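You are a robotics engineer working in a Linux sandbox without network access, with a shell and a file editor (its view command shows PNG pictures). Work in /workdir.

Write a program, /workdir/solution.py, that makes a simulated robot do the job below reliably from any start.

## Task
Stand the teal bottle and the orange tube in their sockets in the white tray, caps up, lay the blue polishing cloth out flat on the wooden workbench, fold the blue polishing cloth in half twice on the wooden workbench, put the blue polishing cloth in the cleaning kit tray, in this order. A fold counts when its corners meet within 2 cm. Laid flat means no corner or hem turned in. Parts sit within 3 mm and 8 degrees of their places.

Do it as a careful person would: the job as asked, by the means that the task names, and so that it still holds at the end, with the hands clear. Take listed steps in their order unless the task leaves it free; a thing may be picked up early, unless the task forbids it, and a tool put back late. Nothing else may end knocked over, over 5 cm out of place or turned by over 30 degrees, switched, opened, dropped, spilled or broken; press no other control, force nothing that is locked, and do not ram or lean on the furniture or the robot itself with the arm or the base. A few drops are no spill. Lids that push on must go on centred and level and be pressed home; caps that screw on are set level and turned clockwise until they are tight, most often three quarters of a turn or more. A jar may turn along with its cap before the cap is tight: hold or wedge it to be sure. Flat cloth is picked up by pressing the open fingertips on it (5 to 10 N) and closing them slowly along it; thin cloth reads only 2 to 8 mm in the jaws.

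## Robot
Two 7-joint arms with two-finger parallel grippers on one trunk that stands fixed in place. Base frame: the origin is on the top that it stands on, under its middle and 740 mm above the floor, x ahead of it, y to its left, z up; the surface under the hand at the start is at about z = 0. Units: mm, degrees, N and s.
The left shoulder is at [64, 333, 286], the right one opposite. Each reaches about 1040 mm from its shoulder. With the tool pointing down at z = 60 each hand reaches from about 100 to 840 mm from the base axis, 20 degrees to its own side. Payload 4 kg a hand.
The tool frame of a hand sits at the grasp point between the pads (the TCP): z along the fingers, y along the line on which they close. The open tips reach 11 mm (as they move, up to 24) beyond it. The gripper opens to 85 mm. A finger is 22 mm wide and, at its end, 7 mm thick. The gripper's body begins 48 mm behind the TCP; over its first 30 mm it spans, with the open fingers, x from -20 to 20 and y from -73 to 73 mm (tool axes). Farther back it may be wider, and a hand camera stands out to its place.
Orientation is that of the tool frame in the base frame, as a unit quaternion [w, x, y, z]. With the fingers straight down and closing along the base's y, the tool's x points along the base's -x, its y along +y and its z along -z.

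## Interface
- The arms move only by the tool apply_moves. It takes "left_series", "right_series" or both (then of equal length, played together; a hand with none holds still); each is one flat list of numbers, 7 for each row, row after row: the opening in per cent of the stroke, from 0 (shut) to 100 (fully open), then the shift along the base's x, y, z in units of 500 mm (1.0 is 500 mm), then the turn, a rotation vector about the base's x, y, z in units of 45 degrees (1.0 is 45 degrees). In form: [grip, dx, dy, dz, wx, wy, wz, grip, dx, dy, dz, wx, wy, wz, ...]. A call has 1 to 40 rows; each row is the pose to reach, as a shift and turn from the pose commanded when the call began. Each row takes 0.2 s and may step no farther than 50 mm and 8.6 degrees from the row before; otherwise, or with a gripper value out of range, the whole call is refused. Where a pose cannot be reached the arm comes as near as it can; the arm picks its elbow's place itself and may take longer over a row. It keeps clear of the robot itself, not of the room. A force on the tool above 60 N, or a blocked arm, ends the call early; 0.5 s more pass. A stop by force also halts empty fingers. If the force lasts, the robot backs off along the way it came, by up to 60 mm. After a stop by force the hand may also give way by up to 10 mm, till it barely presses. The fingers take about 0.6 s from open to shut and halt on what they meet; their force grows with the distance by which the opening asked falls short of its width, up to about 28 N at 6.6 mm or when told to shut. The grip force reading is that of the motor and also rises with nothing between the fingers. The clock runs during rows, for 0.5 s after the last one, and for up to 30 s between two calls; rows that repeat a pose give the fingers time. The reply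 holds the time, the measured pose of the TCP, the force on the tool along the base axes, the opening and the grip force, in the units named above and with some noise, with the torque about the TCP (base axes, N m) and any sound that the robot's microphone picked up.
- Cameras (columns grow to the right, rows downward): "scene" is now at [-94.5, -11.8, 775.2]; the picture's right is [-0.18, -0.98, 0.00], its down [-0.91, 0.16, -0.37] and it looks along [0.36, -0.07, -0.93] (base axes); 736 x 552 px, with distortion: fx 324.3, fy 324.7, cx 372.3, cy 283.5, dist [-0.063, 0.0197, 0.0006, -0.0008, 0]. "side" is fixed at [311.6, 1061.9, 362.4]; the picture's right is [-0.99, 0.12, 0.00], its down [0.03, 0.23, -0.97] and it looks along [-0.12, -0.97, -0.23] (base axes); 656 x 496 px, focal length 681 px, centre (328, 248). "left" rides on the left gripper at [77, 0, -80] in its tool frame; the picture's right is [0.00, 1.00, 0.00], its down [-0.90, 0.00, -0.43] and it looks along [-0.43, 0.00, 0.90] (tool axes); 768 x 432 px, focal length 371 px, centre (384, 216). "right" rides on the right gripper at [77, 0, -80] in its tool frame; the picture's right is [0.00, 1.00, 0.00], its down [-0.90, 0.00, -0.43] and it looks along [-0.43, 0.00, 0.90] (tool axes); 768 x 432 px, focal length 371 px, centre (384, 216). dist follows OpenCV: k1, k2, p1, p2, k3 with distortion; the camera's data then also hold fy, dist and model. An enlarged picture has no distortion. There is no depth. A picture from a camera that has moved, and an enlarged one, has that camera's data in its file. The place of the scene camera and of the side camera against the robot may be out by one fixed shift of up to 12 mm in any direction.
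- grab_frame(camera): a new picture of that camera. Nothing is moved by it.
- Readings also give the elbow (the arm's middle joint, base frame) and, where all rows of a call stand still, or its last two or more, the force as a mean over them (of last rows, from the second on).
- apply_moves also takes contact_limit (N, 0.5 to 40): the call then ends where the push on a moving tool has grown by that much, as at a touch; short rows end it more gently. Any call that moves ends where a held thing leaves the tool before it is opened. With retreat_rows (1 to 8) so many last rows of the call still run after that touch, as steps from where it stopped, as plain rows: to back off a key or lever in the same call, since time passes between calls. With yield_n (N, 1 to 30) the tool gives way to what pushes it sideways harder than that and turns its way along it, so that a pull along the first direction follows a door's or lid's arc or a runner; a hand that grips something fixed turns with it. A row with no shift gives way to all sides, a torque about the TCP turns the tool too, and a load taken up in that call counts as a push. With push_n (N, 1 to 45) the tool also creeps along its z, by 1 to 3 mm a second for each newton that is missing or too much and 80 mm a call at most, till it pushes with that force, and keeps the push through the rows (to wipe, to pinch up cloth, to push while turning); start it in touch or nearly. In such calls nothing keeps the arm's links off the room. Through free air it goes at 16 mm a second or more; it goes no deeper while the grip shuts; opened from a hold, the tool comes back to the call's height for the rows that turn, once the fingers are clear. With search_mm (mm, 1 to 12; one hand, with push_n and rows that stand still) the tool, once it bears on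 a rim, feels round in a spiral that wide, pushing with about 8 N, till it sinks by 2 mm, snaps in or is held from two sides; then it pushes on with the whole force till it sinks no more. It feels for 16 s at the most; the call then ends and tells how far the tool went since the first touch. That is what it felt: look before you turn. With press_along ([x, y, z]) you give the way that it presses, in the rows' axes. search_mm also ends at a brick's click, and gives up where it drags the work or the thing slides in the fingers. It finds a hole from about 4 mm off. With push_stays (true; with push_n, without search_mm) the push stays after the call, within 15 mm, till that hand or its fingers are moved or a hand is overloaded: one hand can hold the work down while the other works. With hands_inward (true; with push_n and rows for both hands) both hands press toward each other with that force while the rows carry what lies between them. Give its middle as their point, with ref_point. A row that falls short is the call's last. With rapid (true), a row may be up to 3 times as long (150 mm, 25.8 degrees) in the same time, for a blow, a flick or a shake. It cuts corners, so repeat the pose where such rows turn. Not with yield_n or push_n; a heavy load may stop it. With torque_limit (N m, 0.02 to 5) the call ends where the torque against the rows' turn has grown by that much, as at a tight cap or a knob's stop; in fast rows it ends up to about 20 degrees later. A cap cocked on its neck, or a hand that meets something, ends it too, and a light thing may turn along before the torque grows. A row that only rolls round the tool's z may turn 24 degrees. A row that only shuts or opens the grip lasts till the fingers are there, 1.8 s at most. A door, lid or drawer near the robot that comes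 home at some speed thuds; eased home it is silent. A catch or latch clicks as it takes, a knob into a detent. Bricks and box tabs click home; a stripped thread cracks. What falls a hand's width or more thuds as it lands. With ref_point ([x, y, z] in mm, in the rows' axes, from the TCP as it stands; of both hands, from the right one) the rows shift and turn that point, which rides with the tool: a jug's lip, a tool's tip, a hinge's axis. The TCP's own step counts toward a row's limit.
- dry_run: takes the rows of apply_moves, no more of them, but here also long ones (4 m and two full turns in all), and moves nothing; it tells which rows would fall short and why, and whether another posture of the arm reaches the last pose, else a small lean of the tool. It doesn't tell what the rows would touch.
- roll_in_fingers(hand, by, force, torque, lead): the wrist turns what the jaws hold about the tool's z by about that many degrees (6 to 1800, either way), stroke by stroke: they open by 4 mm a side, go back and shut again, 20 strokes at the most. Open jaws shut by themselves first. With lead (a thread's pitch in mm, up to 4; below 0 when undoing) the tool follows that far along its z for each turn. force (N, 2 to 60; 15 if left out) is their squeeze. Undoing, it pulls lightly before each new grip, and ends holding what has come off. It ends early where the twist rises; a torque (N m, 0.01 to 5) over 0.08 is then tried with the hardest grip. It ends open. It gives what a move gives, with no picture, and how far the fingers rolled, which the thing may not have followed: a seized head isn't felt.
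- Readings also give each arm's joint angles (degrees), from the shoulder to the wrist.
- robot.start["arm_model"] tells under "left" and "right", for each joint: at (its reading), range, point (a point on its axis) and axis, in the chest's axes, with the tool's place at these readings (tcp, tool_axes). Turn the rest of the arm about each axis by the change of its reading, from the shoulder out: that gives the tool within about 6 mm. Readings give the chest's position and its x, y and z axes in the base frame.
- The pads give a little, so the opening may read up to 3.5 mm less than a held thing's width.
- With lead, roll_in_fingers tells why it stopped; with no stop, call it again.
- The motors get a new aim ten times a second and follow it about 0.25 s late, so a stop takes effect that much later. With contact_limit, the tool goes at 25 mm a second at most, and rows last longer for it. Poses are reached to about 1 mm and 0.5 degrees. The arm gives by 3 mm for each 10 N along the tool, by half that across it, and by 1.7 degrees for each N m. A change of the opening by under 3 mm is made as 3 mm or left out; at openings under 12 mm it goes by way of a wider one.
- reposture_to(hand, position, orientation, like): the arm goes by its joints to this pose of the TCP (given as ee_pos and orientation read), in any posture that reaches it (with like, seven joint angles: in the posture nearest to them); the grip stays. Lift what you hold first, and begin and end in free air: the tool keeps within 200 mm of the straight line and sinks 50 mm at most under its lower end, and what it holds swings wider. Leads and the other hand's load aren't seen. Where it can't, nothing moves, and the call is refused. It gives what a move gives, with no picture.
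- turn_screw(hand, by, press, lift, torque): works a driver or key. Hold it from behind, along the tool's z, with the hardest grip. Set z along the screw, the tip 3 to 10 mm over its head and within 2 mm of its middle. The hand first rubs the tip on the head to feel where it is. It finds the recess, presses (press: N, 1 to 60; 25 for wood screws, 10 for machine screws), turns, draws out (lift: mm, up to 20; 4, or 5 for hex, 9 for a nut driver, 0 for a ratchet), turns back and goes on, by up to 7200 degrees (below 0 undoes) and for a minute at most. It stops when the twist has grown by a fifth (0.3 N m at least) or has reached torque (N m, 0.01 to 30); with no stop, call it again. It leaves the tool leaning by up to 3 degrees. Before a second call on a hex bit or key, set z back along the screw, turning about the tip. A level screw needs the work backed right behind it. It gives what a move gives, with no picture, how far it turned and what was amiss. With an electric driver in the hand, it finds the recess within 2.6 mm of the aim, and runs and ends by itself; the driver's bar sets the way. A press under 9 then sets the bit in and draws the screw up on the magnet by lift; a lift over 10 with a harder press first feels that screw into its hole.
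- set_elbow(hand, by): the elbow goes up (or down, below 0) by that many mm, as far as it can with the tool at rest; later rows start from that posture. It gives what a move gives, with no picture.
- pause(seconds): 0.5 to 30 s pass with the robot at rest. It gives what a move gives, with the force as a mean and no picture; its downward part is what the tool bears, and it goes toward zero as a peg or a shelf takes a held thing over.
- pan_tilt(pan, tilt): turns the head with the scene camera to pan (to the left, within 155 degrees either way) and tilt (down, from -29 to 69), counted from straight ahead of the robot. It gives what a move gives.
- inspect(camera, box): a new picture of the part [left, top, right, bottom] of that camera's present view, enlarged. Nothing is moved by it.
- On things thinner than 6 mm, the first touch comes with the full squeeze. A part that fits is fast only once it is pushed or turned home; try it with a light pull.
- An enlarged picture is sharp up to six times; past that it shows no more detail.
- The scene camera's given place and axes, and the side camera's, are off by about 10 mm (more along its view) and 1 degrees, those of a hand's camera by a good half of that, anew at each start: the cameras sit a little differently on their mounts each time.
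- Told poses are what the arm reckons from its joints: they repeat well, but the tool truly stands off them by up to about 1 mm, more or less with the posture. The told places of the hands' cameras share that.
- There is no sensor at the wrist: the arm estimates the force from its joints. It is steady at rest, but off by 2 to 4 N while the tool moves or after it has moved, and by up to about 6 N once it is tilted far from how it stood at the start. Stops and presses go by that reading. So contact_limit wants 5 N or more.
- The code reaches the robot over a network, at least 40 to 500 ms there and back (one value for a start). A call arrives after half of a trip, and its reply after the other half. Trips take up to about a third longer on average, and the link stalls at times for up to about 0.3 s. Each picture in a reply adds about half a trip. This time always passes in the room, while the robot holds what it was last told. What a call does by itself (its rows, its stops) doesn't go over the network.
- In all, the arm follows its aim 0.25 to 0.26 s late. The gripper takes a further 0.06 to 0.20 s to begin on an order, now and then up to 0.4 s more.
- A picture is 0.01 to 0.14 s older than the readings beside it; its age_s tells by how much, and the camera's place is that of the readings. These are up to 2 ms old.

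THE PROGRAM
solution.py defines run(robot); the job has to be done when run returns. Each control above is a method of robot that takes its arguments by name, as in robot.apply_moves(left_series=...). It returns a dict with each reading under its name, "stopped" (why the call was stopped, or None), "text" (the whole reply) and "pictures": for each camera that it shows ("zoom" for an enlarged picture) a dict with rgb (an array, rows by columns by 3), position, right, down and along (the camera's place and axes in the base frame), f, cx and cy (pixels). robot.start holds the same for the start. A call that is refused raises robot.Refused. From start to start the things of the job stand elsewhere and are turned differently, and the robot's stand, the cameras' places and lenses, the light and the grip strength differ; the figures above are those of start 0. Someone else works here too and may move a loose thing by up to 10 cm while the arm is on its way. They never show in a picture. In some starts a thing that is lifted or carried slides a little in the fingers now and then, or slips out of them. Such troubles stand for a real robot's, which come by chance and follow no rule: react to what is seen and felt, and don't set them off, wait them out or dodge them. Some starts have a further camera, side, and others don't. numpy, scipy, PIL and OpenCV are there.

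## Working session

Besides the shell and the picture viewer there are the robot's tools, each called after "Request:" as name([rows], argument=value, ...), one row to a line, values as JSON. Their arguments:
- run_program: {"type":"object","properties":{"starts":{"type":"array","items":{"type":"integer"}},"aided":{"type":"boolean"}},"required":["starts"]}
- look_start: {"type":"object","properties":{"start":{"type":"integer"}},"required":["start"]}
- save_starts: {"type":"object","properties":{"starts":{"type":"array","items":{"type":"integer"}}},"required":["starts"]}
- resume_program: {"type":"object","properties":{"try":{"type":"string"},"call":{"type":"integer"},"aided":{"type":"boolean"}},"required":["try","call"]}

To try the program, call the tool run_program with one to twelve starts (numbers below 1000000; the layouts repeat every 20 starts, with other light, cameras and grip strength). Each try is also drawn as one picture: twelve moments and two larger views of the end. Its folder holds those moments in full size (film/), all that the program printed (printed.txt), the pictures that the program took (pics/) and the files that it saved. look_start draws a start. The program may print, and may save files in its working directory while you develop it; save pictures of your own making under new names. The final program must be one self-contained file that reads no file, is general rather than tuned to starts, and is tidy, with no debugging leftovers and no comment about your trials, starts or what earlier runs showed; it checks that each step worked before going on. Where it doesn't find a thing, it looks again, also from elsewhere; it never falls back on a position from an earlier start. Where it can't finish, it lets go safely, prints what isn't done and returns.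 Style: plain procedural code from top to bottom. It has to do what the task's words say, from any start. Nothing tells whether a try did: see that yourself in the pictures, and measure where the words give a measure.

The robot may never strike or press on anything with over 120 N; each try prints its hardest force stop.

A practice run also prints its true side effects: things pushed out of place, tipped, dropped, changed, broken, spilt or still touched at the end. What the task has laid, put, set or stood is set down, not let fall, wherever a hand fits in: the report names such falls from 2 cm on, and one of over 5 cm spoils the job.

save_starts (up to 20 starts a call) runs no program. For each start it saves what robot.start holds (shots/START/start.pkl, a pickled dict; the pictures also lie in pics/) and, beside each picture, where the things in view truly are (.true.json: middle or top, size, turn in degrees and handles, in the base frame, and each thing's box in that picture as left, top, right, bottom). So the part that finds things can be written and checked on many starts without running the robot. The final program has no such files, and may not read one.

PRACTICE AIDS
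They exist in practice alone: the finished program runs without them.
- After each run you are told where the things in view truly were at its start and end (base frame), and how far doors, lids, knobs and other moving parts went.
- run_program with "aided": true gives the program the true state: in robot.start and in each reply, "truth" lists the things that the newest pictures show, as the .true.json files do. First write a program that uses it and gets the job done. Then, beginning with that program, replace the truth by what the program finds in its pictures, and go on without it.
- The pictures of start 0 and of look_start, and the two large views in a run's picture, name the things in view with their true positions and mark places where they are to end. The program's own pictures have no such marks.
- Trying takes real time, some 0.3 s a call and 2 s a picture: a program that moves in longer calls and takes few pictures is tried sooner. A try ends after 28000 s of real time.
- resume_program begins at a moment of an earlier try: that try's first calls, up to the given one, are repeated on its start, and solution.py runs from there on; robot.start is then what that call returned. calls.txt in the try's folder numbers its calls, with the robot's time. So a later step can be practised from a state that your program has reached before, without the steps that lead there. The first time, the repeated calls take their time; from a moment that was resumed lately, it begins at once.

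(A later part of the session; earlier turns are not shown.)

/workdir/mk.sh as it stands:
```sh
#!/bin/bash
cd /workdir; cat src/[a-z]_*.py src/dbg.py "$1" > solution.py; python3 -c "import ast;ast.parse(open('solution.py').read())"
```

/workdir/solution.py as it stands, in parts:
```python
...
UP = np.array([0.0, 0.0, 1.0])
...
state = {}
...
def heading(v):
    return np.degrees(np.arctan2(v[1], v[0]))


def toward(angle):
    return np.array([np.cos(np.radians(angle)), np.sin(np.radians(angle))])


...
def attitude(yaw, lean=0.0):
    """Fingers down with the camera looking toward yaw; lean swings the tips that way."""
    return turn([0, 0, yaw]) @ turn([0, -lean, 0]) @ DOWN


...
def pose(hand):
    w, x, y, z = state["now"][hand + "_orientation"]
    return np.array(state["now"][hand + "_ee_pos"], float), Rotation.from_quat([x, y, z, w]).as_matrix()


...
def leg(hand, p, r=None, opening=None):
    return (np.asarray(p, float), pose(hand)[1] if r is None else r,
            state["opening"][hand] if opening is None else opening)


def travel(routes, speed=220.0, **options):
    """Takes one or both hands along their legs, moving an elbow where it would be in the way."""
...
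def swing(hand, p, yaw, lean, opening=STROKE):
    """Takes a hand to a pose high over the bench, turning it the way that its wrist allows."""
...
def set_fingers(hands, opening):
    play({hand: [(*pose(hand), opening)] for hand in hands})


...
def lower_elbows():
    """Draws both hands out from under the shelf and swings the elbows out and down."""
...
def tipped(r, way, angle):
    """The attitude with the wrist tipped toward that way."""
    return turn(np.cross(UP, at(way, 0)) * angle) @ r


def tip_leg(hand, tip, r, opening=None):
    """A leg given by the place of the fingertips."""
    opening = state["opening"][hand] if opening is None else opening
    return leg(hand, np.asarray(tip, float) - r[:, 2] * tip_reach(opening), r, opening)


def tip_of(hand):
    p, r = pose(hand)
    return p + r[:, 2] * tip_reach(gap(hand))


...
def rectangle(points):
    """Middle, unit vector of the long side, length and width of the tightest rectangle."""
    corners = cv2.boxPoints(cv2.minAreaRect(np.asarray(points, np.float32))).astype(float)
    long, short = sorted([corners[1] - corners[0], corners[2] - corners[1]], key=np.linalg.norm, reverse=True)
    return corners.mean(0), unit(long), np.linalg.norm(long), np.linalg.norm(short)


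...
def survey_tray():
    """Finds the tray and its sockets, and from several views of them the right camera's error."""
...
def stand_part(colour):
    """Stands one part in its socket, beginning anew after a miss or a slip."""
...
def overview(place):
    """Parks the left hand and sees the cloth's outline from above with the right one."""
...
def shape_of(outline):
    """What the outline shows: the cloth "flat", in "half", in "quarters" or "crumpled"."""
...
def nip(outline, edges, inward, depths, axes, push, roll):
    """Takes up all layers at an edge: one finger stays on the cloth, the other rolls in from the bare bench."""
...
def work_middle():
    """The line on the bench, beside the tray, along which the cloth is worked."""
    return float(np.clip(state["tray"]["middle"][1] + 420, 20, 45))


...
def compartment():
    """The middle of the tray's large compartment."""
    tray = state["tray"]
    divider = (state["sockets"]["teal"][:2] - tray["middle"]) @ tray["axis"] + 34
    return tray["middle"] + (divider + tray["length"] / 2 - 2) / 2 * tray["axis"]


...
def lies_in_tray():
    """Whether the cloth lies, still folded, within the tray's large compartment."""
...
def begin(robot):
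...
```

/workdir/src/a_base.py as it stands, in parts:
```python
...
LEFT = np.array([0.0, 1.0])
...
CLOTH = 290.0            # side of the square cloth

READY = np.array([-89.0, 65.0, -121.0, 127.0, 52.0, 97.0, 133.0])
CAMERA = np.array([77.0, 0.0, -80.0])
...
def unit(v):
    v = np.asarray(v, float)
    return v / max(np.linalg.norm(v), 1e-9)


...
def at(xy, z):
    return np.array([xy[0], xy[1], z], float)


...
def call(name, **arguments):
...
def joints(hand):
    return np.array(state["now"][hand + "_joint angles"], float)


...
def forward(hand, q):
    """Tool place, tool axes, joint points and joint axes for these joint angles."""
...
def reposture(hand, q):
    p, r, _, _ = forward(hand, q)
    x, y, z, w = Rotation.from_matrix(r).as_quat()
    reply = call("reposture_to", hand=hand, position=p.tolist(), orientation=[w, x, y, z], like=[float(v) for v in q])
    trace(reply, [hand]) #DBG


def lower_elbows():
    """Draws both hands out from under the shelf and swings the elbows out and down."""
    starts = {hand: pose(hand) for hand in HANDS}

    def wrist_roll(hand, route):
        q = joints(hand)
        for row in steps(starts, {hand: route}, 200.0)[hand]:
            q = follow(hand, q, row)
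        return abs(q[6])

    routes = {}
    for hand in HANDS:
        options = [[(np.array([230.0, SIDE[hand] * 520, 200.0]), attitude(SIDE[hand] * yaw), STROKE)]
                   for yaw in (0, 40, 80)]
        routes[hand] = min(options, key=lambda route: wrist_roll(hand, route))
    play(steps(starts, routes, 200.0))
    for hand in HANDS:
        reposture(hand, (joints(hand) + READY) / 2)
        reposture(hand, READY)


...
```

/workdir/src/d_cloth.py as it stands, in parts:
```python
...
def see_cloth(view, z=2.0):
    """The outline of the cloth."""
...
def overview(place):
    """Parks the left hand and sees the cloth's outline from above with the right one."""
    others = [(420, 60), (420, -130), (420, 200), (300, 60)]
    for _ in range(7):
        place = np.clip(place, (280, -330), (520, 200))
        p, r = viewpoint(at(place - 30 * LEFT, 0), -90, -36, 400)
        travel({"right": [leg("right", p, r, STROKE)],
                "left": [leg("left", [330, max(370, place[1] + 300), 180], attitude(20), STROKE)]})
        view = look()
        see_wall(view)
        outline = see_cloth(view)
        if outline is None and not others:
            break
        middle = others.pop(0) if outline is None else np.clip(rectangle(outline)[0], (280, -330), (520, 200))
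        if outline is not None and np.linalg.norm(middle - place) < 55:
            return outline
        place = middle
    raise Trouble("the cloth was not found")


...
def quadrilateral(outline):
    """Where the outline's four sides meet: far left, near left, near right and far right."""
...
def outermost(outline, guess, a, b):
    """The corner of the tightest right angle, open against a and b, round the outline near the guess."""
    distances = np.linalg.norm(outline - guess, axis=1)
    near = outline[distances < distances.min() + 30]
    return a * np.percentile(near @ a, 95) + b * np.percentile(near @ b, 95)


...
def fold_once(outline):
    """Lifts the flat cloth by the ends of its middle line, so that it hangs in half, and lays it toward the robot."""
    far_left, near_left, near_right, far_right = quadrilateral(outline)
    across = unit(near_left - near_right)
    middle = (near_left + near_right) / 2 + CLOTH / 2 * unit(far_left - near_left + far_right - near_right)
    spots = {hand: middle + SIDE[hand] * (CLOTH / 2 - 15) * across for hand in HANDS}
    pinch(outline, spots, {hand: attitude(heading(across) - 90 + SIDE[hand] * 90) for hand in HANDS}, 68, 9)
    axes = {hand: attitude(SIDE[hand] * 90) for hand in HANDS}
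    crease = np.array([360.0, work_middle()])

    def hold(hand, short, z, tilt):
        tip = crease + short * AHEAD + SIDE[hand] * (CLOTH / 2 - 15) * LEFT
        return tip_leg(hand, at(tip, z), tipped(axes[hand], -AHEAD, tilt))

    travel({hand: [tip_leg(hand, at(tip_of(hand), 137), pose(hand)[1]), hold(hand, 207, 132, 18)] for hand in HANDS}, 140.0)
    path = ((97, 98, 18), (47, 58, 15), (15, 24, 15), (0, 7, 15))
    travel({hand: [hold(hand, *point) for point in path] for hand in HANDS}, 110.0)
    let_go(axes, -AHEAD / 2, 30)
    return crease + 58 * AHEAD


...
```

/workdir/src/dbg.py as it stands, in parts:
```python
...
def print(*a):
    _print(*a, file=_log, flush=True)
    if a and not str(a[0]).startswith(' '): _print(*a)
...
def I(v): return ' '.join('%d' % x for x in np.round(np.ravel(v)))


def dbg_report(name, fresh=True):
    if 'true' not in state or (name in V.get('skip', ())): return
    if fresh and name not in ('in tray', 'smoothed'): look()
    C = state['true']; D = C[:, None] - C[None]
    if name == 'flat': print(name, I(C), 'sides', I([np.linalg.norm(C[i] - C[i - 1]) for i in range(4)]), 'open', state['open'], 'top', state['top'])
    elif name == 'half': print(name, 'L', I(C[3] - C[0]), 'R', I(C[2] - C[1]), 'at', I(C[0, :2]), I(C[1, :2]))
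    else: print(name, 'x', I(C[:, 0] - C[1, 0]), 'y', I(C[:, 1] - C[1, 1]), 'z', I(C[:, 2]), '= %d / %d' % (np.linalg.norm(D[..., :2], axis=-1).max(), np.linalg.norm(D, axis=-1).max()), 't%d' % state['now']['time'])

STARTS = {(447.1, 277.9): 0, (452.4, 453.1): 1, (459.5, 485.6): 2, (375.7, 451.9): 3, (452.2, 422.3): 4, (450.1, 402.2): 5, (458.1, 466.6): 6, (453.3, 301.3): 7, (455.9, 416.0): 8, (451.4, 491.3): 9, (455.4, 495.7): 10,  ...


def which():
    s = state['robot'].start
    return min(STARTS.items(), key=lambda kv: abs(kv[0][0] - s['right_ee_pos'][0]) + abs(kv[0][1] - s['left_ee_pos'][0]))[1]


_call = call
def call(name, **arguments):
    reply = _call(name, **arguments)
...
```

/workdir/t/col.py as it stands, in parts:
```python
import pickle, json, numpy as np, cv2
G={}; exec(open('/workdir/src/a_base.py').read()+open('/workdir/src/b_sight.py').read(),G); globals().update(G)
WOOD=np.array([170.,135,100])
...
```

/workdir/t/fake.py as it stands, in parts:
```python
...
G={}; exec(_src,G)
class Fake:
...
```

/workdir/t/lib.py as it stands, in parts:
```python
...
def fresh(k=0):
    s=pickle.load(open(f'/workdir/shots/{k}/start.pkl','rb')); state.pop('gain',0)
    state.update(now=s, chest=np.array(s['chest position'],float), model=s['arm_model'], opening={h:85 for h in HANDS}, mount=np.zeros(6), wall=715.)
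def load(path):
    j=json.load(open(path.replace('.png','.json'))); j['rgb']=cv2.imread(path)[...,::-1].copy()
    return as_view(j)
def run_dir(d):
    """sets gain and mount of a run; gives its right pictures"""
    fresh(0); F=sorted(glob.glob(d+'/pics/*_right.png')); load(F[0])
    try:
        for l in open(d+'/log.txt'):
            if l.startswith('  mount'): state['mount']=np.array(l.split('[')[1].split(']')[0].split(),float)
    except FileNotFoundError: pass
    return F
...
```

```bash
cd /workdir && python3 - <<'E'
import re
def sub(f,a,b):
    s=open(f).read(); assert a in s,(f,a); open(f,'w').write(s.replace(a,b))
A='src/a_base.py'; D='src/d_cloth.py'
sub(A,"READY = np.array([-89.0, 65.0, -121.0, 127.0, 52.0, 97.0, 133.0])",
"UPRIGHT = np.array([-105.0, 15.0, -68.0, 125.0, 16.0, 55.0, 133.0])\nREADY = np.array([-89.0, 65.0, -121.0, 127.0, 52.0, 97.0, 133.0])")
sub(A,"""        reposture(hand, (joints(hand) + READY) / 2)
        reposture(hand, READY)
""","""        for posture, rise in ((UPRIGHT, 100.0), (READY, -200.0)):
            try:
                reposture(hand, posture)
            except Trouble:
                print('refused', hand, rise) #DBG
                call("set_elbow", hand=hand, by=rise)
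                reposture(hand, posture)
""")
sub(D,"""    across = unit(near_left - near_right)
    middle = (near_left + near_right) / 2 + CLOTH / 2 * unit(far_left - near_left + far_right - near_right)
""","""    across, ahead = unit(near_left - near_right), unit(far_left - near_left + far_right - near_right)
    near_left, near_right = outermost(outline, near_left, -ahead, across), outermost(outline, near_right, -ahead, -across)
    print('near', I(near_left), I(near_right)) #DBG
    across = unit(near_left - near_right)
    middle = (near_left + near_right) / 2 + CLOTH / 2 * ahead
""")
sub(D,"at(place - 30 * LEFT, 0), -90, -36, 400)","at(place - 48 * LEFT, 0), -90, -36, 400)")
sub(D,"    return a * np.percentile(near @ a, 95) + b * np.percentile(near @ b, 95)",
      "    return np.linalg.solve([a, b], [np.percentile(near @ a, 95), np.percentile(near @ b, 95)])")
E
cat > /tmp/p.py <<'E'
exec(open('/workdir/t/lib.py').read())
for k,n in ((20,42),(22,41),(25,42),(28,41),(29,42),(30,40)):
    d=f'/workdir/runs/034_start{k}'; run_dir(d); outline=see_cloth(load(f'{d}/pics/{n:03d}_right.png'))
    T=np.array([l for l in open(d+'/log.txt') if l.startswith('flat')][0].split()[1:13],float).reshape(4,3)
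    far_left, near_left, near_right, far_right = quadrilateral(outline)
    across, ahead = unit(near_left - near_right), unit(far_left - near_left + far_right - near_right)
    near_left, near_right = outermost(outline, near_left, -ahead, across), outermost(outline, near_right, -ahead, -across)
    print(k,near_left-T[0,:2],near_right-T[1,:2])
fresh(0); print(forward('left',UPRIGHT)[0])
E
python3 /tmp/p.py
```

```text
20 [ 0.19 -4.59] [-0.7  -3.25]
22 [ 2.05 -0.43] [-1.17 -0.07]
25 [ 2.67 -2.65] [ 0.4  -2.27]
28 [ 2.94 -3.55] [ 0.64 -3.07]
29 [-0.74  0.07] [-0.96  0.08]
30 [-0.97 -1.29] [-2.1  -1.39]
[230.02 510.43 187.74]
```

```bash
cd /workdir && cat > t/r2.py <<'E'


V = dict(twist={'left': -28, 'right': 6}, slant=30, tilt=-25, side=18, short=4, depth=45, rounds=3, skip=('opened', 'laid'))


def spread2d():
    C = state['true']; return np.linalg.norm((C[:, None] - C[None])[..., :2], axis=-1).max()


def transfer(outline, tray):
    corners = quadrilateral(outline)
    i = 3
    lead = unit(unit(corners[i] - corners[i - 1]) + unit(corners[i] - corners[i - 3]))
    corner = outermost(outline, corners[i], toward(heading(lead) + 45), toward(heading(lead) - 45))
    corner += lead * ((outline @ lead).max() - corner @ lead)
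    way = toward(heading(state["tray"]["axis"]) - 135)
    yaw, depth, middle, floor = heading(lead) - 90, V['D'], compartment() if tray else np.array([420., work_middle() - 60]), 4 * tray
    spin = heading(way) - heading(lead)
    swing("right", at(corner, 150), yaw, 0, depth + 10)
    nip(outline, {"right": corner}, -lead, {"right": depth}, {"right": attitude(yaw)}, 10, 2.5)
    dbg_report('  nipped')
    here, r = tip_of("right")[:2], attitude(yaw + spin)

    def hold(along, z, tilt):
        return tip_leg("right", at(middle + along * way, z), tipped(r, way, tilt))

    up = [tip_leg("right", at(here - 25 * lead, 70), attitude(yaw)), tip_leg("right", at(here - 30 * lead, 200), attitude(yaw))]
    if tray:
        travel({"right": up + [tip_leg("right", at((here + middle - 100 * way) / 2, 200), tipped(attitude(yaw + spin / 2), way, 14)),
                               hold(-100, 200, 27), hold(-100, 183, 28)]}, 150.0)
        path = [hold(-65, 135, 25)]
    else:
        travel({"right": up + [hold(-150, 165, 20)]}, 150.0)
        path = [hold(-100, 128, 25)]
    travel({"right": path + [hold(60 - depth, 70, 15), hold(96 - depth, 30 + floor, V['rt'] / 2), hold(106 - depth, V['z'] + floor, V['rt'])]}, 110.0)
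    set_fingers(["right"], 40)
    p, rr = pose("right")
    travel({"right": [leg("right", p - 15 * rr[:, 2] + 15 * UP), leg("right", at(p, 110), r)]})
    return middle


def drag(outline):
    corners = quadrilateral(outline)
    way = unit(corners[1] - corners[3])
    k = outline[(outline @ way).argmax()] - 35 * way
    r = attitude(heading(way) - 180 - 90)
    swing("right", at(k, 150), heading(way) - 270, 0, 0)
    travel({"right": [tip_leg("right", at(k, 50), r, 0), tip_leg("right", at(k, 2), r, 0)]}, 120.0)
    travel({"right": [tip_leg("right", at(k + 45 * way, 2), r, 0), tip_leg("right", at(k + 45 * way, 110), r, 0)]}, 80.0)
    return rectangle(outline)[0] + 45 * way


def run(robot):
    begin(robot)
    mode = PLAN[which()]
    print('V', mode)
    try:
        lower_elbows()
        survey_tray()
        if mode == 'parts':
            for colour in ('orange', 'teal'):
                stand_part(colour)
                print('stood', colour, state['now']['time'])
            return
        V.update(mode)
        place = np.array([380.0, work_middle()])
        for name, action in (('flat', spread), ('half', fold_once), ('quarters', fold_again)):
            outline = overview(place) if name == 'flat' else outline
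            place = action(outline)
            outline = overview(place)
            shape_of(outline)
            dbg_report(name, False)
        for n in range(2):
            if spread2d() > 40: return
            outline = overview(transfer(outline, False))
            dbg_report('moved', False)
            if spread2d() > 22 and spread2d() < 50:
                outline = overview(drag(outline))
                dbg_report('dragged', False)
        if spread2d() > 30: return
        transfer(outline, True)
        print(lies_in_tray())
        dbg_report('in tray')
    except Trouble as e:
        print('TROUBLE', e)

E
cat > t/plan.py <<'E'
import sys,pickle
# plan.py testfile 'dict literal start->variant' : builds solution.py with a start table
plan=eval(sys.argv[2]); tab={}
for k in plan:
    s=pickle.load(open(f'/workdir/shots/{k}/start.pkl','rb')); tab[k]=[*s['left_ee_pos'],*s['right_ee_pos']]
src=open(sys.argv[1]).read()+f"\nPLAN = {plan!r}\nTABLE = {tab!r}\n"
open('/tmp/plan_test.py','w').write(src)
import subprocess; subprocess.run(['/workdir/mk.sh','/tmp/plan_test.py']); print(list(plan))
E
python3 - <<'E'
s=open('/workdir/src/dbg.py').read()
i=s.index('STARTS ='); j=s.index('_call = call')
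s=s[:i]+'''
def which():
    s = state['robot'].start
    return min(TABLE, key=lambda k: np.abs(np.array(TABLE[k]) - [*s['left_ee_pos'], *s['right_ee_pos']]).sum())


'''+s[j:]
open('/workdir/src/dbg.py','w').write(s)
E
python3 t/plan.py t/r2.py "{24:'parts',46:'parts',57:'parts',43:'parts',49:dict(D=62,rt=0,z=8),51:dict(D=62,rt=-20,z=8),53:dict(D=62,rt=-35,z=10),45:dict(D=54,rt=-20,z=8),77:dict(D=62,rt=0,z=24),59:dict(D=62,rt=-20,z=24),27:dict(D=54,rt=0,z=8),50:dict(D=68,rt=-15,z=14)}"
cat > t/fake7.py <<'E'
import sys,os,glob,json,cv2; sys.path.insert(0,'/workdir/t')
from fake import *
k=int(sys.argv[1]); off=np.array({3:(0,50),17:(-50,-50)}.get(k%20,(0,0)),float); st=G['state']
f=Fake(k,[[[296,162,13],[296,162,13],[296,162,13],[296,162,13]]]*2)
def poly(P):
    P=np.array(P,float); return np.vstack([np.linspace(P[i],P[(i+1)%len(P)],int(np.linalg.norm(P[i]-P[(i+1)%len(P)])),endpoint=False) for i in range(len(P))])
def sq(x0,x1,y0,y1): return poly([[x1,y1],[x0,y1],[x0,y0],[x1,y0]])
def survey():
    st['tray']=dict(middle=off+[340,-385],axis=np.array([0,1.]),length=272,width=212); st['sockets']={'teal':np.r_[off+[299.5,-487],27.5],'orange':np.r_[off+[389.3,-487],27.5]}
    G['view_from'](np.r_[off+[345,-487],0],-115,-5,240)
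G['survey_tray']=survey; G['unmoved']=lambda *a:True
def wall(v): st['wall']=738+off[0]
G['see_wall']=wall
crumple=poly(np.array([[431,176],[385,154],[300,170],[290,120],[340,-20],[385,-76],[440,-28],[470,90]])+off)
stage=[0]
for i,n in enumerate(('spread','fold_once','fold_again','put_away')):
    def wrapd(fn=G[n],i=i,n=n):
        def g(o):
            t=f.t; r=fn(o); stage[0]=i+1; st.update(crease=r[0]-60 if i==1 else st.get('crease',0)); print('==',n,round(f.t-t)); return r
        return g
    G[n]=wrapd()
def see(v,z=2):
    y=G['work_middle'](); x=st.get('crease',350)
    return [crumple,sq(280,570,y-140,y+150),sq(x-5,x+122,y-140,y+150),sq(x-5,x+128,y-145,y),sq(270,410,-425,-285)+off][stage[0]]
G['see_cloth']=see
_be=G['best_elbow']
def be(h,q,poses):
    r=_be(h,q,poses)
    if len(sys.argv)>2 and (r[0] or len(r[1])<len(poses)):
        for g in poses:
            q=G['follow'](h,q,g)
            if G['room'](h,q)<0: print('     binds',h,np.round(q),np.round(G['forward'](h,q)[2][[3,5]]).tolist()); break
    return r
G['best_elbow']=be
if len(sys.argv)>2: G['print']=print
if 'spread2d' in G and os.environ.get('S2'): G['spread2d']=lambda:25
G['run'](f)
print('END',round(f.t),f.worst,'elbows',open('log.txt').read().count('elbow'),'troubles',open('log.txt').read().count('Working'))
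E
cd /tmp; for k in 49 53 77 50; do S2=1 python3 /workdir/t/fake7.py $k | grep -e TROUB -e END -e Err -e '^V'; done
```

```text
[24, 46, 57, 43, 49, 51, 53, 45, 77, 59, 27, 50]
V {'D': 62, 'rt': 0, 'z': 8}
END 193 (1.3, 'right', 131) elbows 7 troubles 0
V {'D': 62, 'rt': -35, 'z': 10}
TROUBLE an arm has no way to its next pose
END 192 (-1.3, 'right', 191) elbows 7 troubles 0
V {'D': 62, 'rt': 0, 'z': 24}
END 192 (0.6, 'right', 131) elbows 7 troubles 0
V {'D': 68, 'rt': -15, 'z': 14}
END 192 (0.1, 'right', 185) elbows 7 troubles 0
```

```bash
cd /workdir && python3 t/plan.py t/r2.py "{24:'parts',46:'parts',57:'parts',43:'parts',49:dict(D=62,rt=0,z=8),51:dict(D=62,rt=-20,z=8),53:dict(D=62,rt=-30,z=10),45:dict(D=54,rt=-20,z=8),77:dict(D=62,rt=0,z=24),59:dict(D=62,rt=-20,z=24),27:dict(D=54,rt=0,z=8),50:dict(D=68,rt=-15,z=14)}"; cd /tmp; for k in 53 51 59 45; do S2=1 python3 /workdir/t/fake7.py $k | grep -e TROUB -e END -e Err -e '^V'; done; S2=1 python3 /workdir/t/fake7.py 53 v | tail -12
```

```text
[24, 46, 57, 43, 49, 51, 53, 45, 77, 59, 27, 50]
V {'D': 62, 'rt': -30, 'z': 10}
TROUBLE an arm has no way to its next pose
END 189 (0.2, 'right', 132) elbows 7 troubles 0
V {'D': 62, 'rt': -20, 'z': 8}
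END 195 (-2.9, 'right', 189) elbows 7 troubles 0
V {'D': 62, 'rt': -20, 'z': 24}
END 195 (-2.3, 'right', 189) elbows 7 troubles 0
V {'D': 54, 'rt': -20, 'z': 8}
END 196 (-1.9, 'right', 190) elbows 7 troubles 0
  t178 r p[468 -92  76] g71.5 F[0 0 0] el449 
  t179 r p[468 -92  25] g71.5 F[0 0 0] el419 
  t182 r p[446 -70  26] g2.3 F[0 0 0] el408 
held [2.3]
  TRUTH [[296, 162, 13], [296, 162, 13], [296, 162, 13], [296, 162, 13]] open 0 top 0
  nipped x 0 0 0 0 y 0 0 0 0 z 13 13 13 13 = 0 / 0 t181
  t186 r p[ 277 -289  204] g2.3 F[0 0 0] el413 
     binds right [-36.  70. -83. 147.  94.  90. -65.] [[371.0, -571.0, 434.0], [277.0, -289.0, 332.0]]
  t189 r p[ 360 -372   57] g2.3 F[0 0 0] el431 
     binds right [-36.  70. -83. 147.  94.  90. -65.] [[371.0, -571.0, 434.0], [277.0, -289.0, 332.0]]
TROUBLE an arm has no way to its next pose
END 189 (0.2, 'right', 132) elbows 0 troubles 0
```

Request:
run_program(starts=[49,51,53,45,77,59,27,50,24,46,57,43], aided=true)

```text
start 49: the program ran to its end; ended at 143 s after 60 calls; force stops 0; side effects: none; picture: runs/036_start49/film.png
truly, at the start (base frame, mm): teal mist bottle middle [476.0, -201.0, 16.0], turned -79.0 degrees; orange swab tube middle [330.0, -205.0, 9.0], turned 0.0 degrees; blue polishing cloth middle [364.0, 90.0, 16.0], its own corners [[296.0, 162.0, 13.0], [351.0, 89.0, 1.0], [385.0, -76.0, 1.0], [431.0, 176.0, 1.0]], 36% lying open; wooden workbench top [339.0, -135.0, 0.0], turned 90.0 degrees; cleaning kit tray top [340.0, -353.0, 4.0], turned 90.0 degrees; cleaning kit tray middle [340.0, -385.0, 15.0], turned -90.0 degrees
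truly, at the end (base frame, mm): teal mist bottle middle [477.0, -234.0, 16.0], turned -91.0 degrees; orange swab tube middle [330.0, -205.0, 9.0], turned 0.0 degrees; blue polishing cloth middle [411.0, -72.0, 4.0], its own corners [[465.0, -95.0, 18.0], [481.0, -123.0, 1.0], [485.0, -130.0, 1.0], [478.0, -135.0, 17.0]], 23% lying open; wooden workbench top [339.0, -135.0, 0.0], turned 90.0 degrees; cleaning kit tray top [340.0, -353.0, 4.0], turned 90.0 degrees; cleaning kit tray middle [340.0, -385.0, 15.0], turned -90.0 degrees
V {'D': 62, 'rt': 0, 'z': 8}
corners [(1.1, 385.0, -76.0, 86), (1.2, 430.0, 173.0, -111), (2.4, 330.0, 204.0, -99), (3.3, 289.0, 176.0, -26)]
shape [287. 290. 286. 288.] 12 wall 744
flat 296 196 1 288 -94 6 569 -110 1 575 175 2 sides 280 290 281 285 open 0.97 top 14.0
near 298 192 288 -96
shape [299. 131. 289. 131.] 8 wall 744
half L -4 -10 1 R 0 -9 0 at 477 189 475 -103
apart 89
held [2.4, 4.0]
nipped x -7 0 3 -1 y 257 0 -5 246 z 1 1 1 10 = 262 / 262 t117
shape [139. 132. 154. 134.] 6 wall 744
quarters x -16 0 4 -3 y 28 0 -7 -12 z 18 1 1 17 = 42 / 43 t142

start 51: the program ran to its end; ended at 91 s after 47 calls; force stops 0; side effects: none; picture: runs/036_start51/film.png
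truly, at the start (base frame, mm): teal mist bottle middle [469.0, -191.0, 16.0], turned -111.0 degrees; orange swab tube middle [330.0, -205.0, 9.0], turned 0.0 degrees; blue polishing cloth middle [364.0, 90.0, 16.0], its own corners [[296.0, 162.0, 13.0], [351.0, 89.0, 1.0], [385.0, -76.0, 1.0], [431.0, 176.0, 1.0]], 36% lying open; wooden workbench top [339.0, -135.0, 0.0], turned 90.0 degrees; cleaning kit tray top [340.0, -353.0, 4.0], turned 90.0 degrees; cleaning kit tray middle [340.0, -385.0, 15.0], turned -90.0 degrees
truly, at the end (base frame, mm): teal mist bottle middle [469.0, -191.0, 16.0], turned -111.0 degrees; orange swab tube middle [330.0, -205.0, 9.0], turned 0.0 degrees; blue polishing cloth middle [364.0, 90.0, 16.0], its own corners [[296.0, 162.0, 13.0], [351.0, 89.0, 1.0], [385.0, -76.0, 1.0], [431.0, 176.0, 1.0]], 36% lying open; wooden workbench top [339.0, -135.0, 0.0], turned 90.0 degrees; cleaning kit tray top [340.0, -353.0, 4.0], turned 90.0 degrees; cleaning kit tray middle [340.0, -385.0, 15.0], turned -90.0 degrees; purple t-shirt middle [469.0, -717.0, 44.0], its own corners (two of the hem, then the upper outer ends) [[562.0, -709.0, 4.0], [458.0, -736.0, 2.0], [549.0, -589.0, 12.0], [537.0, -777.0, 1.0]], the middle of its top edge [358.0, -686.0, 4.0], 12% lying open
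V {'D': 62, 'rt': -20, 'z': 8}
TROUBLE the tray's sockets were not found

start 53: the program ran to its end; ended at 199 s after 83 calls; force stops 0; side effects: kit cloth is still touched; picture: runs/036_start53/film.png
truly, at the start (base frame, mm): teal mist bottle middle [472.0, -195.0, 16.0], turned -112.0 degrees; orange swab tube middle [330.0, -205.0, 9.0], turned 0.0 degrees; blue polishing cloth middle [364.0, 90.0, 16.0], its own corners [[296.0, 162.0, 13.0], [351.0, 89.0, 1.0], [385.0, -76.0, 1.0], [431.0, 176.0, 1.0]], 36% lying open; wooden workbench top [339.0, -135.0, 0.0], turned 90.0 degrees; cleaning kit tray top [340.0, -353.0, 4.0], turned 90.0 degrees; cleaning kit tray middle [340.0, -385.0, 15.0], turned -90.0 degrees
truly, at the end (base frame, mm): teal mist bottle middle [459.0, -237.0, 16.0], turned 70.0 degrees; orange swab tube middle [330.0, -205.0, 9.0], turned 0.0 degrees; blue polishing cloth middle [387.0, 18.0, 9.0], its own corners [[393.0, -13.0, 49.0], [415.0, -8.0, 3.0], [410.0, -12.0, 3.0], [402.0, -21.0, 18.0]], 20% lying open; wooden workbench top [339.0, -135.0, 0.0], turned 90.0 degrees; cleaning kit tray top [340.0, -353.0, 4.0], turned 90.0 degrees; cleaning kit tray middle [340.0, -385.0, 15.0], turned -90.0 degrees
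V {'D': 62, 'rt': -30, 'z': 10}
corners [(1.1, 430.0, 175.0, -110), (1.1, 384.0, -75.0, 85), (2.7, 330.0, 206.0, -99), (3.6, 289.0, 178.0, -26)]
shape [283. 294. 289. 286.] 11 wall 744
flat 276 183 2 285 -110 5 564 -113 1 561 167 1 sides 285 293 279 280 open 0.97 top 11.0
near 278 184 284 -110
shape [300. 132. 290. 135.] 9 wall 744
half L -5 -14 1 R -3 -9 0 at 477 188 474 -107
apart 92
held [6.5, 2.7]
nipped x -2 0 -3 -15 y 251 0 -9 251 z 1 1 1 18 = 260 / 260 t131
shape [147. 141. 142. 141.] 6 wall 744
quarters x -15 0 3 -18 y 1 0 -8 -4 z 20 1 1 11 = 21 / 27 t155
held [3.7]
moved x -14 0 2 -13 y -18 0 -15 -19 z 31 1 7 21 = 23 / 37 t178
dragged x -15 0 -1 -16 y -8 0 -7 -7 z 21 1 1 14 = 17 / 26 t190
TROUBLE stopped in row 9 (right hand): the held thing left the tool; the commanded pose is now the measured one

start 45: the program ran to its end; ended at 222 s after 103 calls; force stops 0; side effects: none; picture: runs/036_start45/film.png
truly, at the start (base frame, mm): teal mist bottle middle [422.0, -195.0, 16.0], turned -93.0 degrees; orange swab tube middle [330.0, -205.0, 9.0], turned 0.0 degrees; blue polishing cloth middle [364.0, 90.0, 16.0], its own corners [[296.0, 162.0, 13.0], [351.0, 89.0, 1.0], [385.0, -76.0, 1.0], [431.0, 176.0, 1.0]], 36% lying open; wooden workbench top [339.0, -135.0, 0.0], turned 90.0 degrees; cleaning kit tray top [340.0, -353.0, 4.0], turned 90.0 degrees; cleaning kit tray middle [340.0, -385.0, 15.0], turned -90.0 degrees
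truly, at the end (base frame, mm): teal mist bottle middle [419.0, -227.0, 16.0], turned 84.0 degrees; orange swab tube middle [330.0, -205.0, 9.0], turned 0.0 degrees; blue polishing cloth middle [351.0, -357.0, 9.0], its own corners [[411.0, -420.0, 29.0], [392.0, -400.0, 5.0], [410.0, -416.0, 5.0], [407.0, -426.0, 18.0]], 22% lying open; wooden workbench top [339.0, -135.0, 0.0], turned 90.0 degrees; cleaning kit tray top [340.0, -353.0, 4.0], turned 90.0 degrees; cleaning kit tray middle [340.0, -385.0, 15.0], turned -90.0 degrees; purple t-shirt middle [469.0, -717.0, 44.0], its own corners (two of the hem, then the upper outer ends) [[562.0, -709.0, 4.0], [458.0, -736.0, 2.0], [549.0, -589.0, 12.0], [537.0, -777.0, 1.0]], the middle of its top edge [358.0, -686.0, 4.0], 12% lying open
V {'D': 54, 'rt': -20, 'z': 8}
corners [(1.1, 385.0, -76.0, 85), (1.4, 430.0, 174.0, -110), (2.7, 330.0, 206.0, -100), (3.4, 289.0, 177.0, -25)]
shape [288. 293. 287. 289.] 9 wall 744
flat 292 191 2 289 -101 6 571 -111 1 574 173 1 sides 283 292 282 284 open 0.96 top 13.0
near 293 189 288 -102
shape [293. 131. 296. 128.] 5 wall 744
half L -27 -5 1 R 1 2 0 at 468 194 474 -100
apart 91
held [7.2, 3.2]
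nipped x -17 0 1 -35 y 253 0 3 252 z 1 1 1 0 = 254 / 254 t109
shape [141. 136. 147. 133.] 8 wall 744
quarters x 5 0 1 -15 y 3 0 1 -2 z 17 1 1 17 = 20 / 22 t134
held [4.0]
moved x 5 0 4 -6 y 10 0 2 -10 z 25 1 5 20 = 22 / 26 t159
dragged x 2 0 2 -6 y 9 0 2 -9 z 23 1 2 17 = 19 / 23 t170
held [4.4]
moved x 11 0 10 8 y -1 0 -5 -13 z 36 0 8 25 = 15 / 37 t195
held [5.2]
reach 86
shape [146. 133. 147. 129.] 5 wall 746
True
in tray x 19 0 18 15 y -20 0 -16 -26 z 29 5 5 18 = 30 / 36 t221

start 77: the program ran to its end; ended at 203 s after 107 calls; force stops 0; side effects: none; picture: runs/036_start77/film.png
truly, at the start (base frame, mm): teal mist bottle middle [364.0, -238.0, 16.0], turned -89.0 degrees; orange swab tube middle [280.0, -255.0, 9.0], turned 0.0 degrees; blue polishing cloth middle [314.0, 40.0, 16.0], its own corners [[246.0, 112.0, 13.0], [301.0, 39.0, 1.0], [335.0, -127.0, 1.0], [381.0, 125.0, 1.0]], 36% lying open; wooden workbench top [289.0, -185.0, 0.0], turned 90.0 degrees; cleaning kit tray top [290.0, -403.0, 4.0], turned 90.0 degrees; cleaning kit tray middle [290.0, -435.0, 15.0], turned -90.0 degrees
truly, at the end (base frame, mm): teal mist bottle middle [364.0, -238.0, 16.0], turned -89.0 degrees; orange swab tube middle [280.0, -255.0, 9.0], turned 0.0 degrees; blue polishing cloth middle [401.0, -16.0, 4.0], its own corners [[472.0, -71.0, 10.0], [441.0, -67.0, 0.0], [476.0, -78.0, 1.0], [468.0, -80.0, 11.0]], 26% lying open; wooden workbench top [289.0, -185.0, 0.0], turned 90.0 degrees; cleaning kit tray top [290.0, -403.0, 4.0], turned 90.0 degrees; cleaning kit tray middle [290.0, -435.0, 15.0], turned -90.0 degrees
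V {'D': 62, 'rt': 0, 'z': 24}
corners [(0.8, 334.0, -126.0, 85), (0.9, 379.0, 124.0, -111), (3.0, 276.0, 153.0, -101), (3.6, 232.0, 123.0, -21)]
shape [285. 289. 289. 291.] 10 wall 692
flat 291 182 1 284 -109 6 563 -125 11 567 159 1 sides 277 291 280 284 open 0.96 top 13.0
near 291 180 282 -112
shape [296. 135. 289. 137.] 9 wall 694
half L 1 -9 0 R 11 -6 6 at 471 167 464 -126
apart 95
held [3.1, 3.1]
nipped x -2 0 13 -9 y 248 0 -2 248 z 1 1 7 12 = 250 / 251 t118
shape [153. 144. 146. 144.] 11 wall 692
quarters x 7 0 20 -5 y 8 0 -2 10 z 13 1 1 11 = 27 / 29 t141
held [3.1]
moved x 27 0 29 19 y -6 0 -17 -12 z 14 1 1 17 = 33 / 33 t163
dragged x 28 0 32 22 y -1 0 -13 -8 z 13 1 1 16 = 34 / 34 t172
held [3.1]
moved x 32 0 33 26 y -10 0 -16 -18 z 10 1 1 10 = 36 / 36 t192
dragged x 31 0 35 27 y -4 0 -11 -13 z 10 0 1 11 = 36 / 36 t203

start 59: the program ran to its end; ended at 175 s after 77 calls; force stops 0; side effects: kit cloth is still touched; picture: runs/036_start59/film.png
truly, at the start (base frame, mm): teal mist bottle middle [478.0, -190.0, 16.0], turned -89.0 degrees; orange swab tube middle [330.0, -205.0, 9.0], turned 0.0 degrees; blue polishing cloth middle [364.0, 90.0, 16.0], its own corners [[296.0, 162.0, 13.0], [351.0, 89.0, 1.0], [385.0, -77.0, 1.0], [431.0, 175.0, 1.0]], 36% lying open; wooden workbench top [339.0, -135.0, 0.0], turned 90.0 degrees; cleaning kit tray top [340.0, -354.0, 4.0], turned 90.0 degrees; cleaning kit tray middle [340.0, -385.0, 15.0], turned -90.0 degrees
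truly, at the end (base frame, mm): teal mist bottle middle [476.0, -241.0, 16.0], turned -97.0 degrees; orange swab tube middle [330.0, -205.0, 9.0], turned 0.0 degrees; blue polishing cloth middle [423.0, -27.0, 8.0], its own corners [[450.0, -60.0, 46.0], [460.0, -54.0, 3.0], [445.0, -70.0, 7.0], [459.0, -59.0, 29.0]], 20% lying open; wooden workbench top [339.0, -135.0, 0.0], turned 90.0 degrees; cleaning kit tray top [340.0, -356.0, 4.0], turned 90.0 degrees; cleaning kit tray middle [340.0, -387.0, 15.0], turned -90.0 degrees
V {'D': 62, 'rt': -20, 'z': 24}
corners [(1.1, 430.0, 176.0, -110), (1.3, 386.0, -75.0, 86), (2.6, 330.0, 208.0, -99), (3.5, 289.0, 179.0, -26)]
shape [287. 291. 291. 291.] 11 wall 746
flat 290 197 2 282 -97 5 561 -110 12 567 173 1 sides 278 294 279 283 open 0.97 top 13.0
near 291 199 282 -96
shape [300. 134. 292. 134.] 8 wall 746
half L -1 -11 1 R -3 -8 6 at 474 184 474 -111
apart 93
held [6.0, 4.4]
nipped x -2 0 -2 -2 y 256 0 -6 255 z 1 1 7 26 = 262 / 262 t114
shape [147. 136. 144. 136.] 4 wall 746
quarters x -7 0 1 -2 y -4 0 -7 0 z 16 1 1 5 = 8 / 17 t140
held [4.1]
moved x -9 0 0 -3 y -11 0 -18 -9 z 38 1 1 15 = 18 / 39 t166
TROUBLE stopped in row 9 (right hand): the held thing left the tool; the commanded pose is now the measured one

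start 27: the program ran to its end; ended at 199 s after 89 calls; force stops 0; side effects: none; picture: runs/036_start27/film.png
truly, at the start (base frame, mm): teal mist bottle middle [467.0, -184.0, 16.0], turned -71.0 degrees; orange swab tube middle [330.0, -205.0, 9.0], turned 0.0 degrees; blue polishing cloth middle [364.0, 90.0, 16.0], its own corners [[296.0, 162.0, 13.0], [351.0, 89.0, 1.0], [385.0, -76.0, 1.0], [431.0, 176.0, 1.0]], 36% lying open; wooden workbench top [339.0, -135.0, 0.0], turned 90.0 degrees; cleaning kit tray top [340.0, -353.0, 4.0], turned 90.0 degrees; cleaning kit tray middle [340.0, -385.0, 15.0], turned -90.0 degrees
truly, at the end (base frame, mm): teal mist bottle middle [461.0, -213.0, 16.0], turned -78.0 degrees; orange swab tube middle [330.0, -205.0, 9.0], turned 0.0 degrees; blue polishing cloth middle [386.0, -2.0, 13.0], its own corners [[484.0, -80.0, 8.0], [445.0, -11.0, 1.0], [447.0, -29.0, 1.0], [405.0, -56.0, 9.0]], 29% lying open; wooden workbench top [339.0, -135.0, 0.0], turned 90.0 degrees; cleaning kit tray top [340.0, -353.0, 4.0], turned 90.0 degrees; cleaning kit tray middle [340.0, -385.0, 15.0], turned -90.0 degrees
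V {'D': 54, 'rt': 0, 'z': 8}
corners [(1.3, 384.0, -77.0, 85), (1.4, 428.0, 172.0, -110), (2.7, 329.0, 203.0, -99), (3.6, 288.0, 174.0, -25)]
shape [290. 288. 284. 289.] 18 wall 740
flat 306 204 1 289 -86 6 571 -111 1 578 171 2 sides 274 291 283 282 open 0.96 top 14.0
near 305 199 287 -88
shape [302. 133. 291. 131.] 8 wall 742
half L -2 -13 1 R 1 -8 0 at 473 191 476 -103
apart 91
held [9.9, 6.1]
nipped x -1 0 0 -4 y 251 0 -8 253 z 2 1 1 14 = 261 / 261 t124
shape [152. 134. 137. 134.] 3 wall 740
quarters x 4 0 1 4 y -5 0 -11 -11 z 12 1 1 9 = 11 / 14 t147
held [3.5]
moved x 14 0 5 8 y -24 0 -19 -17 z 21 0 1 11 = 27 / 34 t168
dragged x 12 0 3 4 y -15 0 -14 -8 z 15 1 1 10 = 19 / 23 t179
held [9.9]
moved x 39 0 2 -40 y -69 0 -18 -45 z 8 1 1 9 = 82 / 82 t199

start 50: the program ran to its end; ended at 148 s after 64 calls; force stops 0; side effects: kit cloth is still touched; picture: runs/036_start50/film.png
truly, at the start (base frame, mm): teal mist bottle middle [461.0, -196.0, 16.0], turned -100.0 degrees; orange swab tube middle [330.0, -205.0, 9.0], turned 0.0 degrees; blue polishing cloth middle [364.0, 90.0, 16.0], its own corners [[296.0, 162.0, 13.0], [351.0, 89.0, 1.0], [385.0, -76.0, 1.0], [431.0, 176.0, 1.0]], 36% lying open; wooden workbench top [339.0, -135.0, 0.0], turned 90.0 degrees; cleaning kit tray top [340.0, -353.0, 4.0], turned 90.0 degrees; cleaning kit tray middle [340.0, -385.0, 15.0], turned -90.0 degrees
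truly, at the end (base frame, mm): teal mist bottle middle [456.0, -234.0, 16.0], turned 79.0 degrees; orange swab tube middle [330.0, -205.0, 9.0], turned 0.0 degrees; blue polishing cloth middle [409.0, -46.0, 6.0], its own corners [[442.0, -90.0, 15.0], [445.0, -84.0, 1.0], [445.0, -86.0, 1.0], [437.0, -93.0, 14.0]], 20% lying open; wooden workbench top [339.0, -135.0, 0.0], turned 90.0 degrees; cleaning kit tray top [340.0, -354.0, 4.0], turned 90.0 degrees; cleaning kit tray middle [340.0, -385.0, 15.0], turned -90.0 degrees
V {'D': 68, 'rt': -15, 'z': 14}
corners [(1.2, 430.0, 172.0, -110), (1.3, 385.0, -77.0, 85), (2.8, 331.0, 203.0, -99), (3.4, 290.0, 174.0, -26)]
shape [285. 286. 288. 292.] 16 wall 744
flat 297 205 2 285 -89 6 568 -106 1 567 178 1 sides 271 294 284 284 open 0.96 top 14.0
near 299 201 284 -91
shape [296. 130. 288. 133.] 9 wall 744
half L -7 -10 1 R -4 -7 0 at 477 187 475 -107
apart 89
held [2.8, 4.4]
nipped x 0 0 -2 -11 y 247 0 -7 246 z 0 1 1 4 = 254 / 254 t116
shape [145. 131. 149. 137.] 5 wall 744
quarters x -4 0 2 -8 y -11 0 -6 -11 z 13 1 1 12 = 13 / 17 t139
TROUBLE stopped in row 9 (right hand): the held thing left the tool; the commanded pose is now the measured one

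start 24: the program ran to its end; ended at 309 s after 154 calls; force stops 0; side effects: none; picture: runs/036_start24/film.png
truly, at the start (base frame, mm): teal mist bottle middle [468.0, -188.0, 16.0], turned -97.0 degrees; orange swab tube middle [330.0, -205.0, 9.0], turned 0.0 degrees; blue polishing cloth middle [364.0, 90.0, 16.0], its own corners [[296.0, 162.0, 13.0], [351.0, 89.0, 1.0], [385.0, -76.0, 1.0], [431.0, 176.0, 1.0]], 36% lying open; wooden workbench top [339.0, -135.0, 0.0], turned 90.0 degrees; cleaning kit tray top [340.0, -353.0, 4.0], turned 90.0 degrees; cleaning kit tray middle [340.0, -385.0, 15.0], turned -90.0 degrees
truly, at the end (base frame, mm): teal mist bottle middle [468.0, -188.0, 16.0], turned -97.0 degrees; orange swab tube middle [309.0, -103.0, 9.0], turned 7.0 degrees; blue polishing cloth middle [364.0, 90.0, 16.0], its own corners [[296.0, 162.0, 13.0], [351.0, 89.0, 1.0], [385.0, -76.0, 1.0], [431.0, 176.0, 1.0]], 36% lying open; wooden workbench top [339.0, -135.0, 0.0], turned 90.0 degrees; cleaning kit tray top [340.0, -353.0, 4.0], turned 90.0 degrees; cleaning kit tray middle [340.0, -385.0, 15.0], turned -90.0 degrees
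V parts
Standing the orange part: the fingers did not close on the part
stands orange [0. 1.]
Standing the orange part: stopped in row 3 (right hand): the held thing left the tool; the commanded pose is now the measured one
stands orange [0. 1.]
Standing the orange part: stopped in row 8 (right hand): the arm was blocked (upper arm on something outside); the commanded pose is now the measured one
stands orange [0. 1.]
Standing the orange part: an arm has no way to its next pose
The right hand could not rise: an arm has no way to its next pose
stands orange [0. 1.]
Standing the orange part: an arm has no way to its next pose
The right hand could not rise: an arm has no way to its next pose
stands orange [0. 0.]
Standing the orange part: an arm has no way to its next pose
The right hand could not rise: an arm has no way to its next pose
TROUBLE the tray was not found again

start 46: the program ran to its end; ended at 137 s after 65 calls; force stops 0; side effects: none; picture: runs/036_start46/film.png
truly, at the start (base frame, mm): teal mist bottle middle [459.0, -197.0, 16.0], turned -87.0 degrees; orange swab tube middle [330.0, -205.0, 9.0], turned 0.0 degrees; blue polishing cloth middle [364.0, 90.0, 16.0], its own corners [[296.0, 162.0, 13.0], [351.0, 89.0, 1.0], [385.0, -76.0, 1.0], [431.0, 176.0, 1.0]], 36% lying open; wooden workbench top [339.0, -135.0, 0.0], turned 90.0 degrees; cleaning kit tray top [340.0, -353.0, 4.0], turned 90.0 degrees; cleaning kit tray middle [340.0, -385.0, 15.0], turned -90.0 degrees
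truly, at the end (base frame, mm): teal mist bottle middle [301.0, -487.0, 58.0], turned -15.0 degrees; orange swab tube middle [390.0, -487.0, 36.0], turned -14.0 degrees; blue polishing cloth middle [364.0, 90.0, 16.0], its own corners [[296.0, 162.0, 13.0], [351.0, 89.0, 1.0], [385.0, -76.0, 1.0], [431.0, 176.0, 1.0]], 36% lying open; wooden workbench top [339.0, -135.0, 0.0], turned 90.0 degrees; cleaning kit tray top [341.0, -354.0, 4.0], turned 90.0 degrees; cleaning kit tray middle [341.0, -385.0, 15.0], turned -90.0 degrees; purple t-shirt middle [469.0, -717.0, 44.0], its own corners (two of the hem, then the upper outer ends) [[562.0, -709.0, 4.0], [458.0, -736.0, 2.0], [549.0, -589.0, 12.0], [537.0, -777.0, 1.0]], the middle of its top edge [358.0, -686.0, 4.0], 12% lying open
V parts
left [-0.2  0.3 -0.6]
stands orange [0.25 1.  ]
stood orange 86.3
left [-0.2  0.2  0.3]
stands teal [0.34 1.  ]
stood teal 136.7

start 57: the program ran to its end; ended at 342 s after 205 calls; force stops 0; side effects: pressed on bench lamp with the arm or base; picture: runs/036_start57/film.png
truly, at the start (base frame, mm): teal mist bottle middle [364.0, -238.0, 16.0], turned -89.0 degrees; orange swab tube middle [280.0, -255.0, 9.0], turned 0.0 degrees; blue polishing cloth middle [314.0, 40.0, 16.0], its own corners [[246.0, 112.0, 13.0], [301.0, 39.0, 1.0], [335.0, -127.0, 1.0], [381.0, 125.0, 1.0]], 36% lying open; wooden workbench top [289.0, -185.0, 0.0], turned 90.0 degrees; cleaning kit tray top [290.0, -404.0, 4.0], turned 90.0 degrees; cleaning kit tray middle [290.0, -435.0, 15.0], turned -90.0 degrees
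truly, at the end (base frame, mm): teal mist bottle middle [382.0, -235.0, 16.0], turned -90.0 degrees; orange swab tube middle [341.0, -537.0, 36.0], turned -23.0 degrees; blue polishing cloth middle [314.0, 40.0, 16.0], its own corners [[246.0, 112.0, 13.0], [301.0, 39.0, 1.0], [335.0, -127.0, 1.0], [381.0, 125.0, 1.0]], 36% lying open; wooden workbench top [289.0, -185.0, 0.0], turned 90.0 degrees; cleaning kit tray top [291.0, -403.0, 4.0], turned 90.0 degrees; cleaning kit tray middle [291.0, -435.0, 15.0], turned -90.0 degrees
V parts
Standing the orange part: the fingers met something on their way down
stands orange [0. 1.]
Standing the orange part: the fingers did not close on the part
stands orange [0. 1.]
Standing the orange part: stopped in row 5 (right hand): the arm was blocked (forearm on something outside); the commanded pose is now the measured one
stands orange [0. 1.]
left [0.4 0.4 0.2]
stands orange [0.28 1.  ]
stood orange 186.3
Standing the teal part: an arm fell short of its pose
Standing the teal part: an arm fell short of its pose
Standing the teal part: an arm fell short of its pose
Standing the teal part: an arm fell short of its pose
Standing the teal part: an arm fell short of its pose
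Standing the teal part: an arm fell short of its pose
TROUBLE the teal part does not stand in its socket

start 43: the program ran to its end; ended at 83 s after 38 calls; force stops 0; side effects: none; picture: runs/036_start43/film.png
truly, at the start (base frame, mm): teal mist bottle middle [437.0, -155.0, 16.0], turned -85.0 degrees; orange swab tube middle [330.0, -155.0, 9.0], turned 0.0 degrees; blue polishing cloth middle [364.0, 140.0, 16.0], its own corners [[296.0, 212.0, 13.0], [351.0, 139.0, 1.0], [385.0, -26.0, 1.0], [430.0, 226.0, 1.0]], 36% lying open; wooden workbench top [339.0, -85.0, 0.0], turned 90.0 degrees; cleaning kit tray top [340.0, -303.0, 4.0], turned 90.0 degrees; cleaning kit tray middle [340.0, -335.0, 15.0], turned -90.0 degrees
truly, at the end (base frame, mm): teal mist bottle middle [437.0, -155.0, 16.0], turned -85.0 degrees; orange swab tube middle [330.0, -155.0, 9.0], turned 0.0 degrees; blue polishing cloth middle [364.0, 140.0, 16.0], its own corners [[296.0, 212.0, 13.0], [351.0, 139.0, 1.0], [385.0, -26.0, 1.0], [430.0, 226.0, 1.0]], 36% lying open; wooden workbench top [339.0, -85.0, 0.0], turned 90.0 degrees; cleaning kit tray top [340.0, -303.0, 4.0], turned 90.0 degrees; cleaning kit tray middle [340.0, -335.0, 15.0], turned -90.0 degrees; purple t-shirt middle [469.0, -667.0, 44.0], its own corners (two of the hem, then the upper outer ends) [[562.0, -659.0, 4.0], [458.0, -686.0, 2.0], [549.0, -539.0, 12.0], [537.0, -727.0, 1.0]], the middle of its top edge [358.0, -636.0, 4.0], 12% lying open
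V parts
TROUBLE the tray's sockets were not found
```

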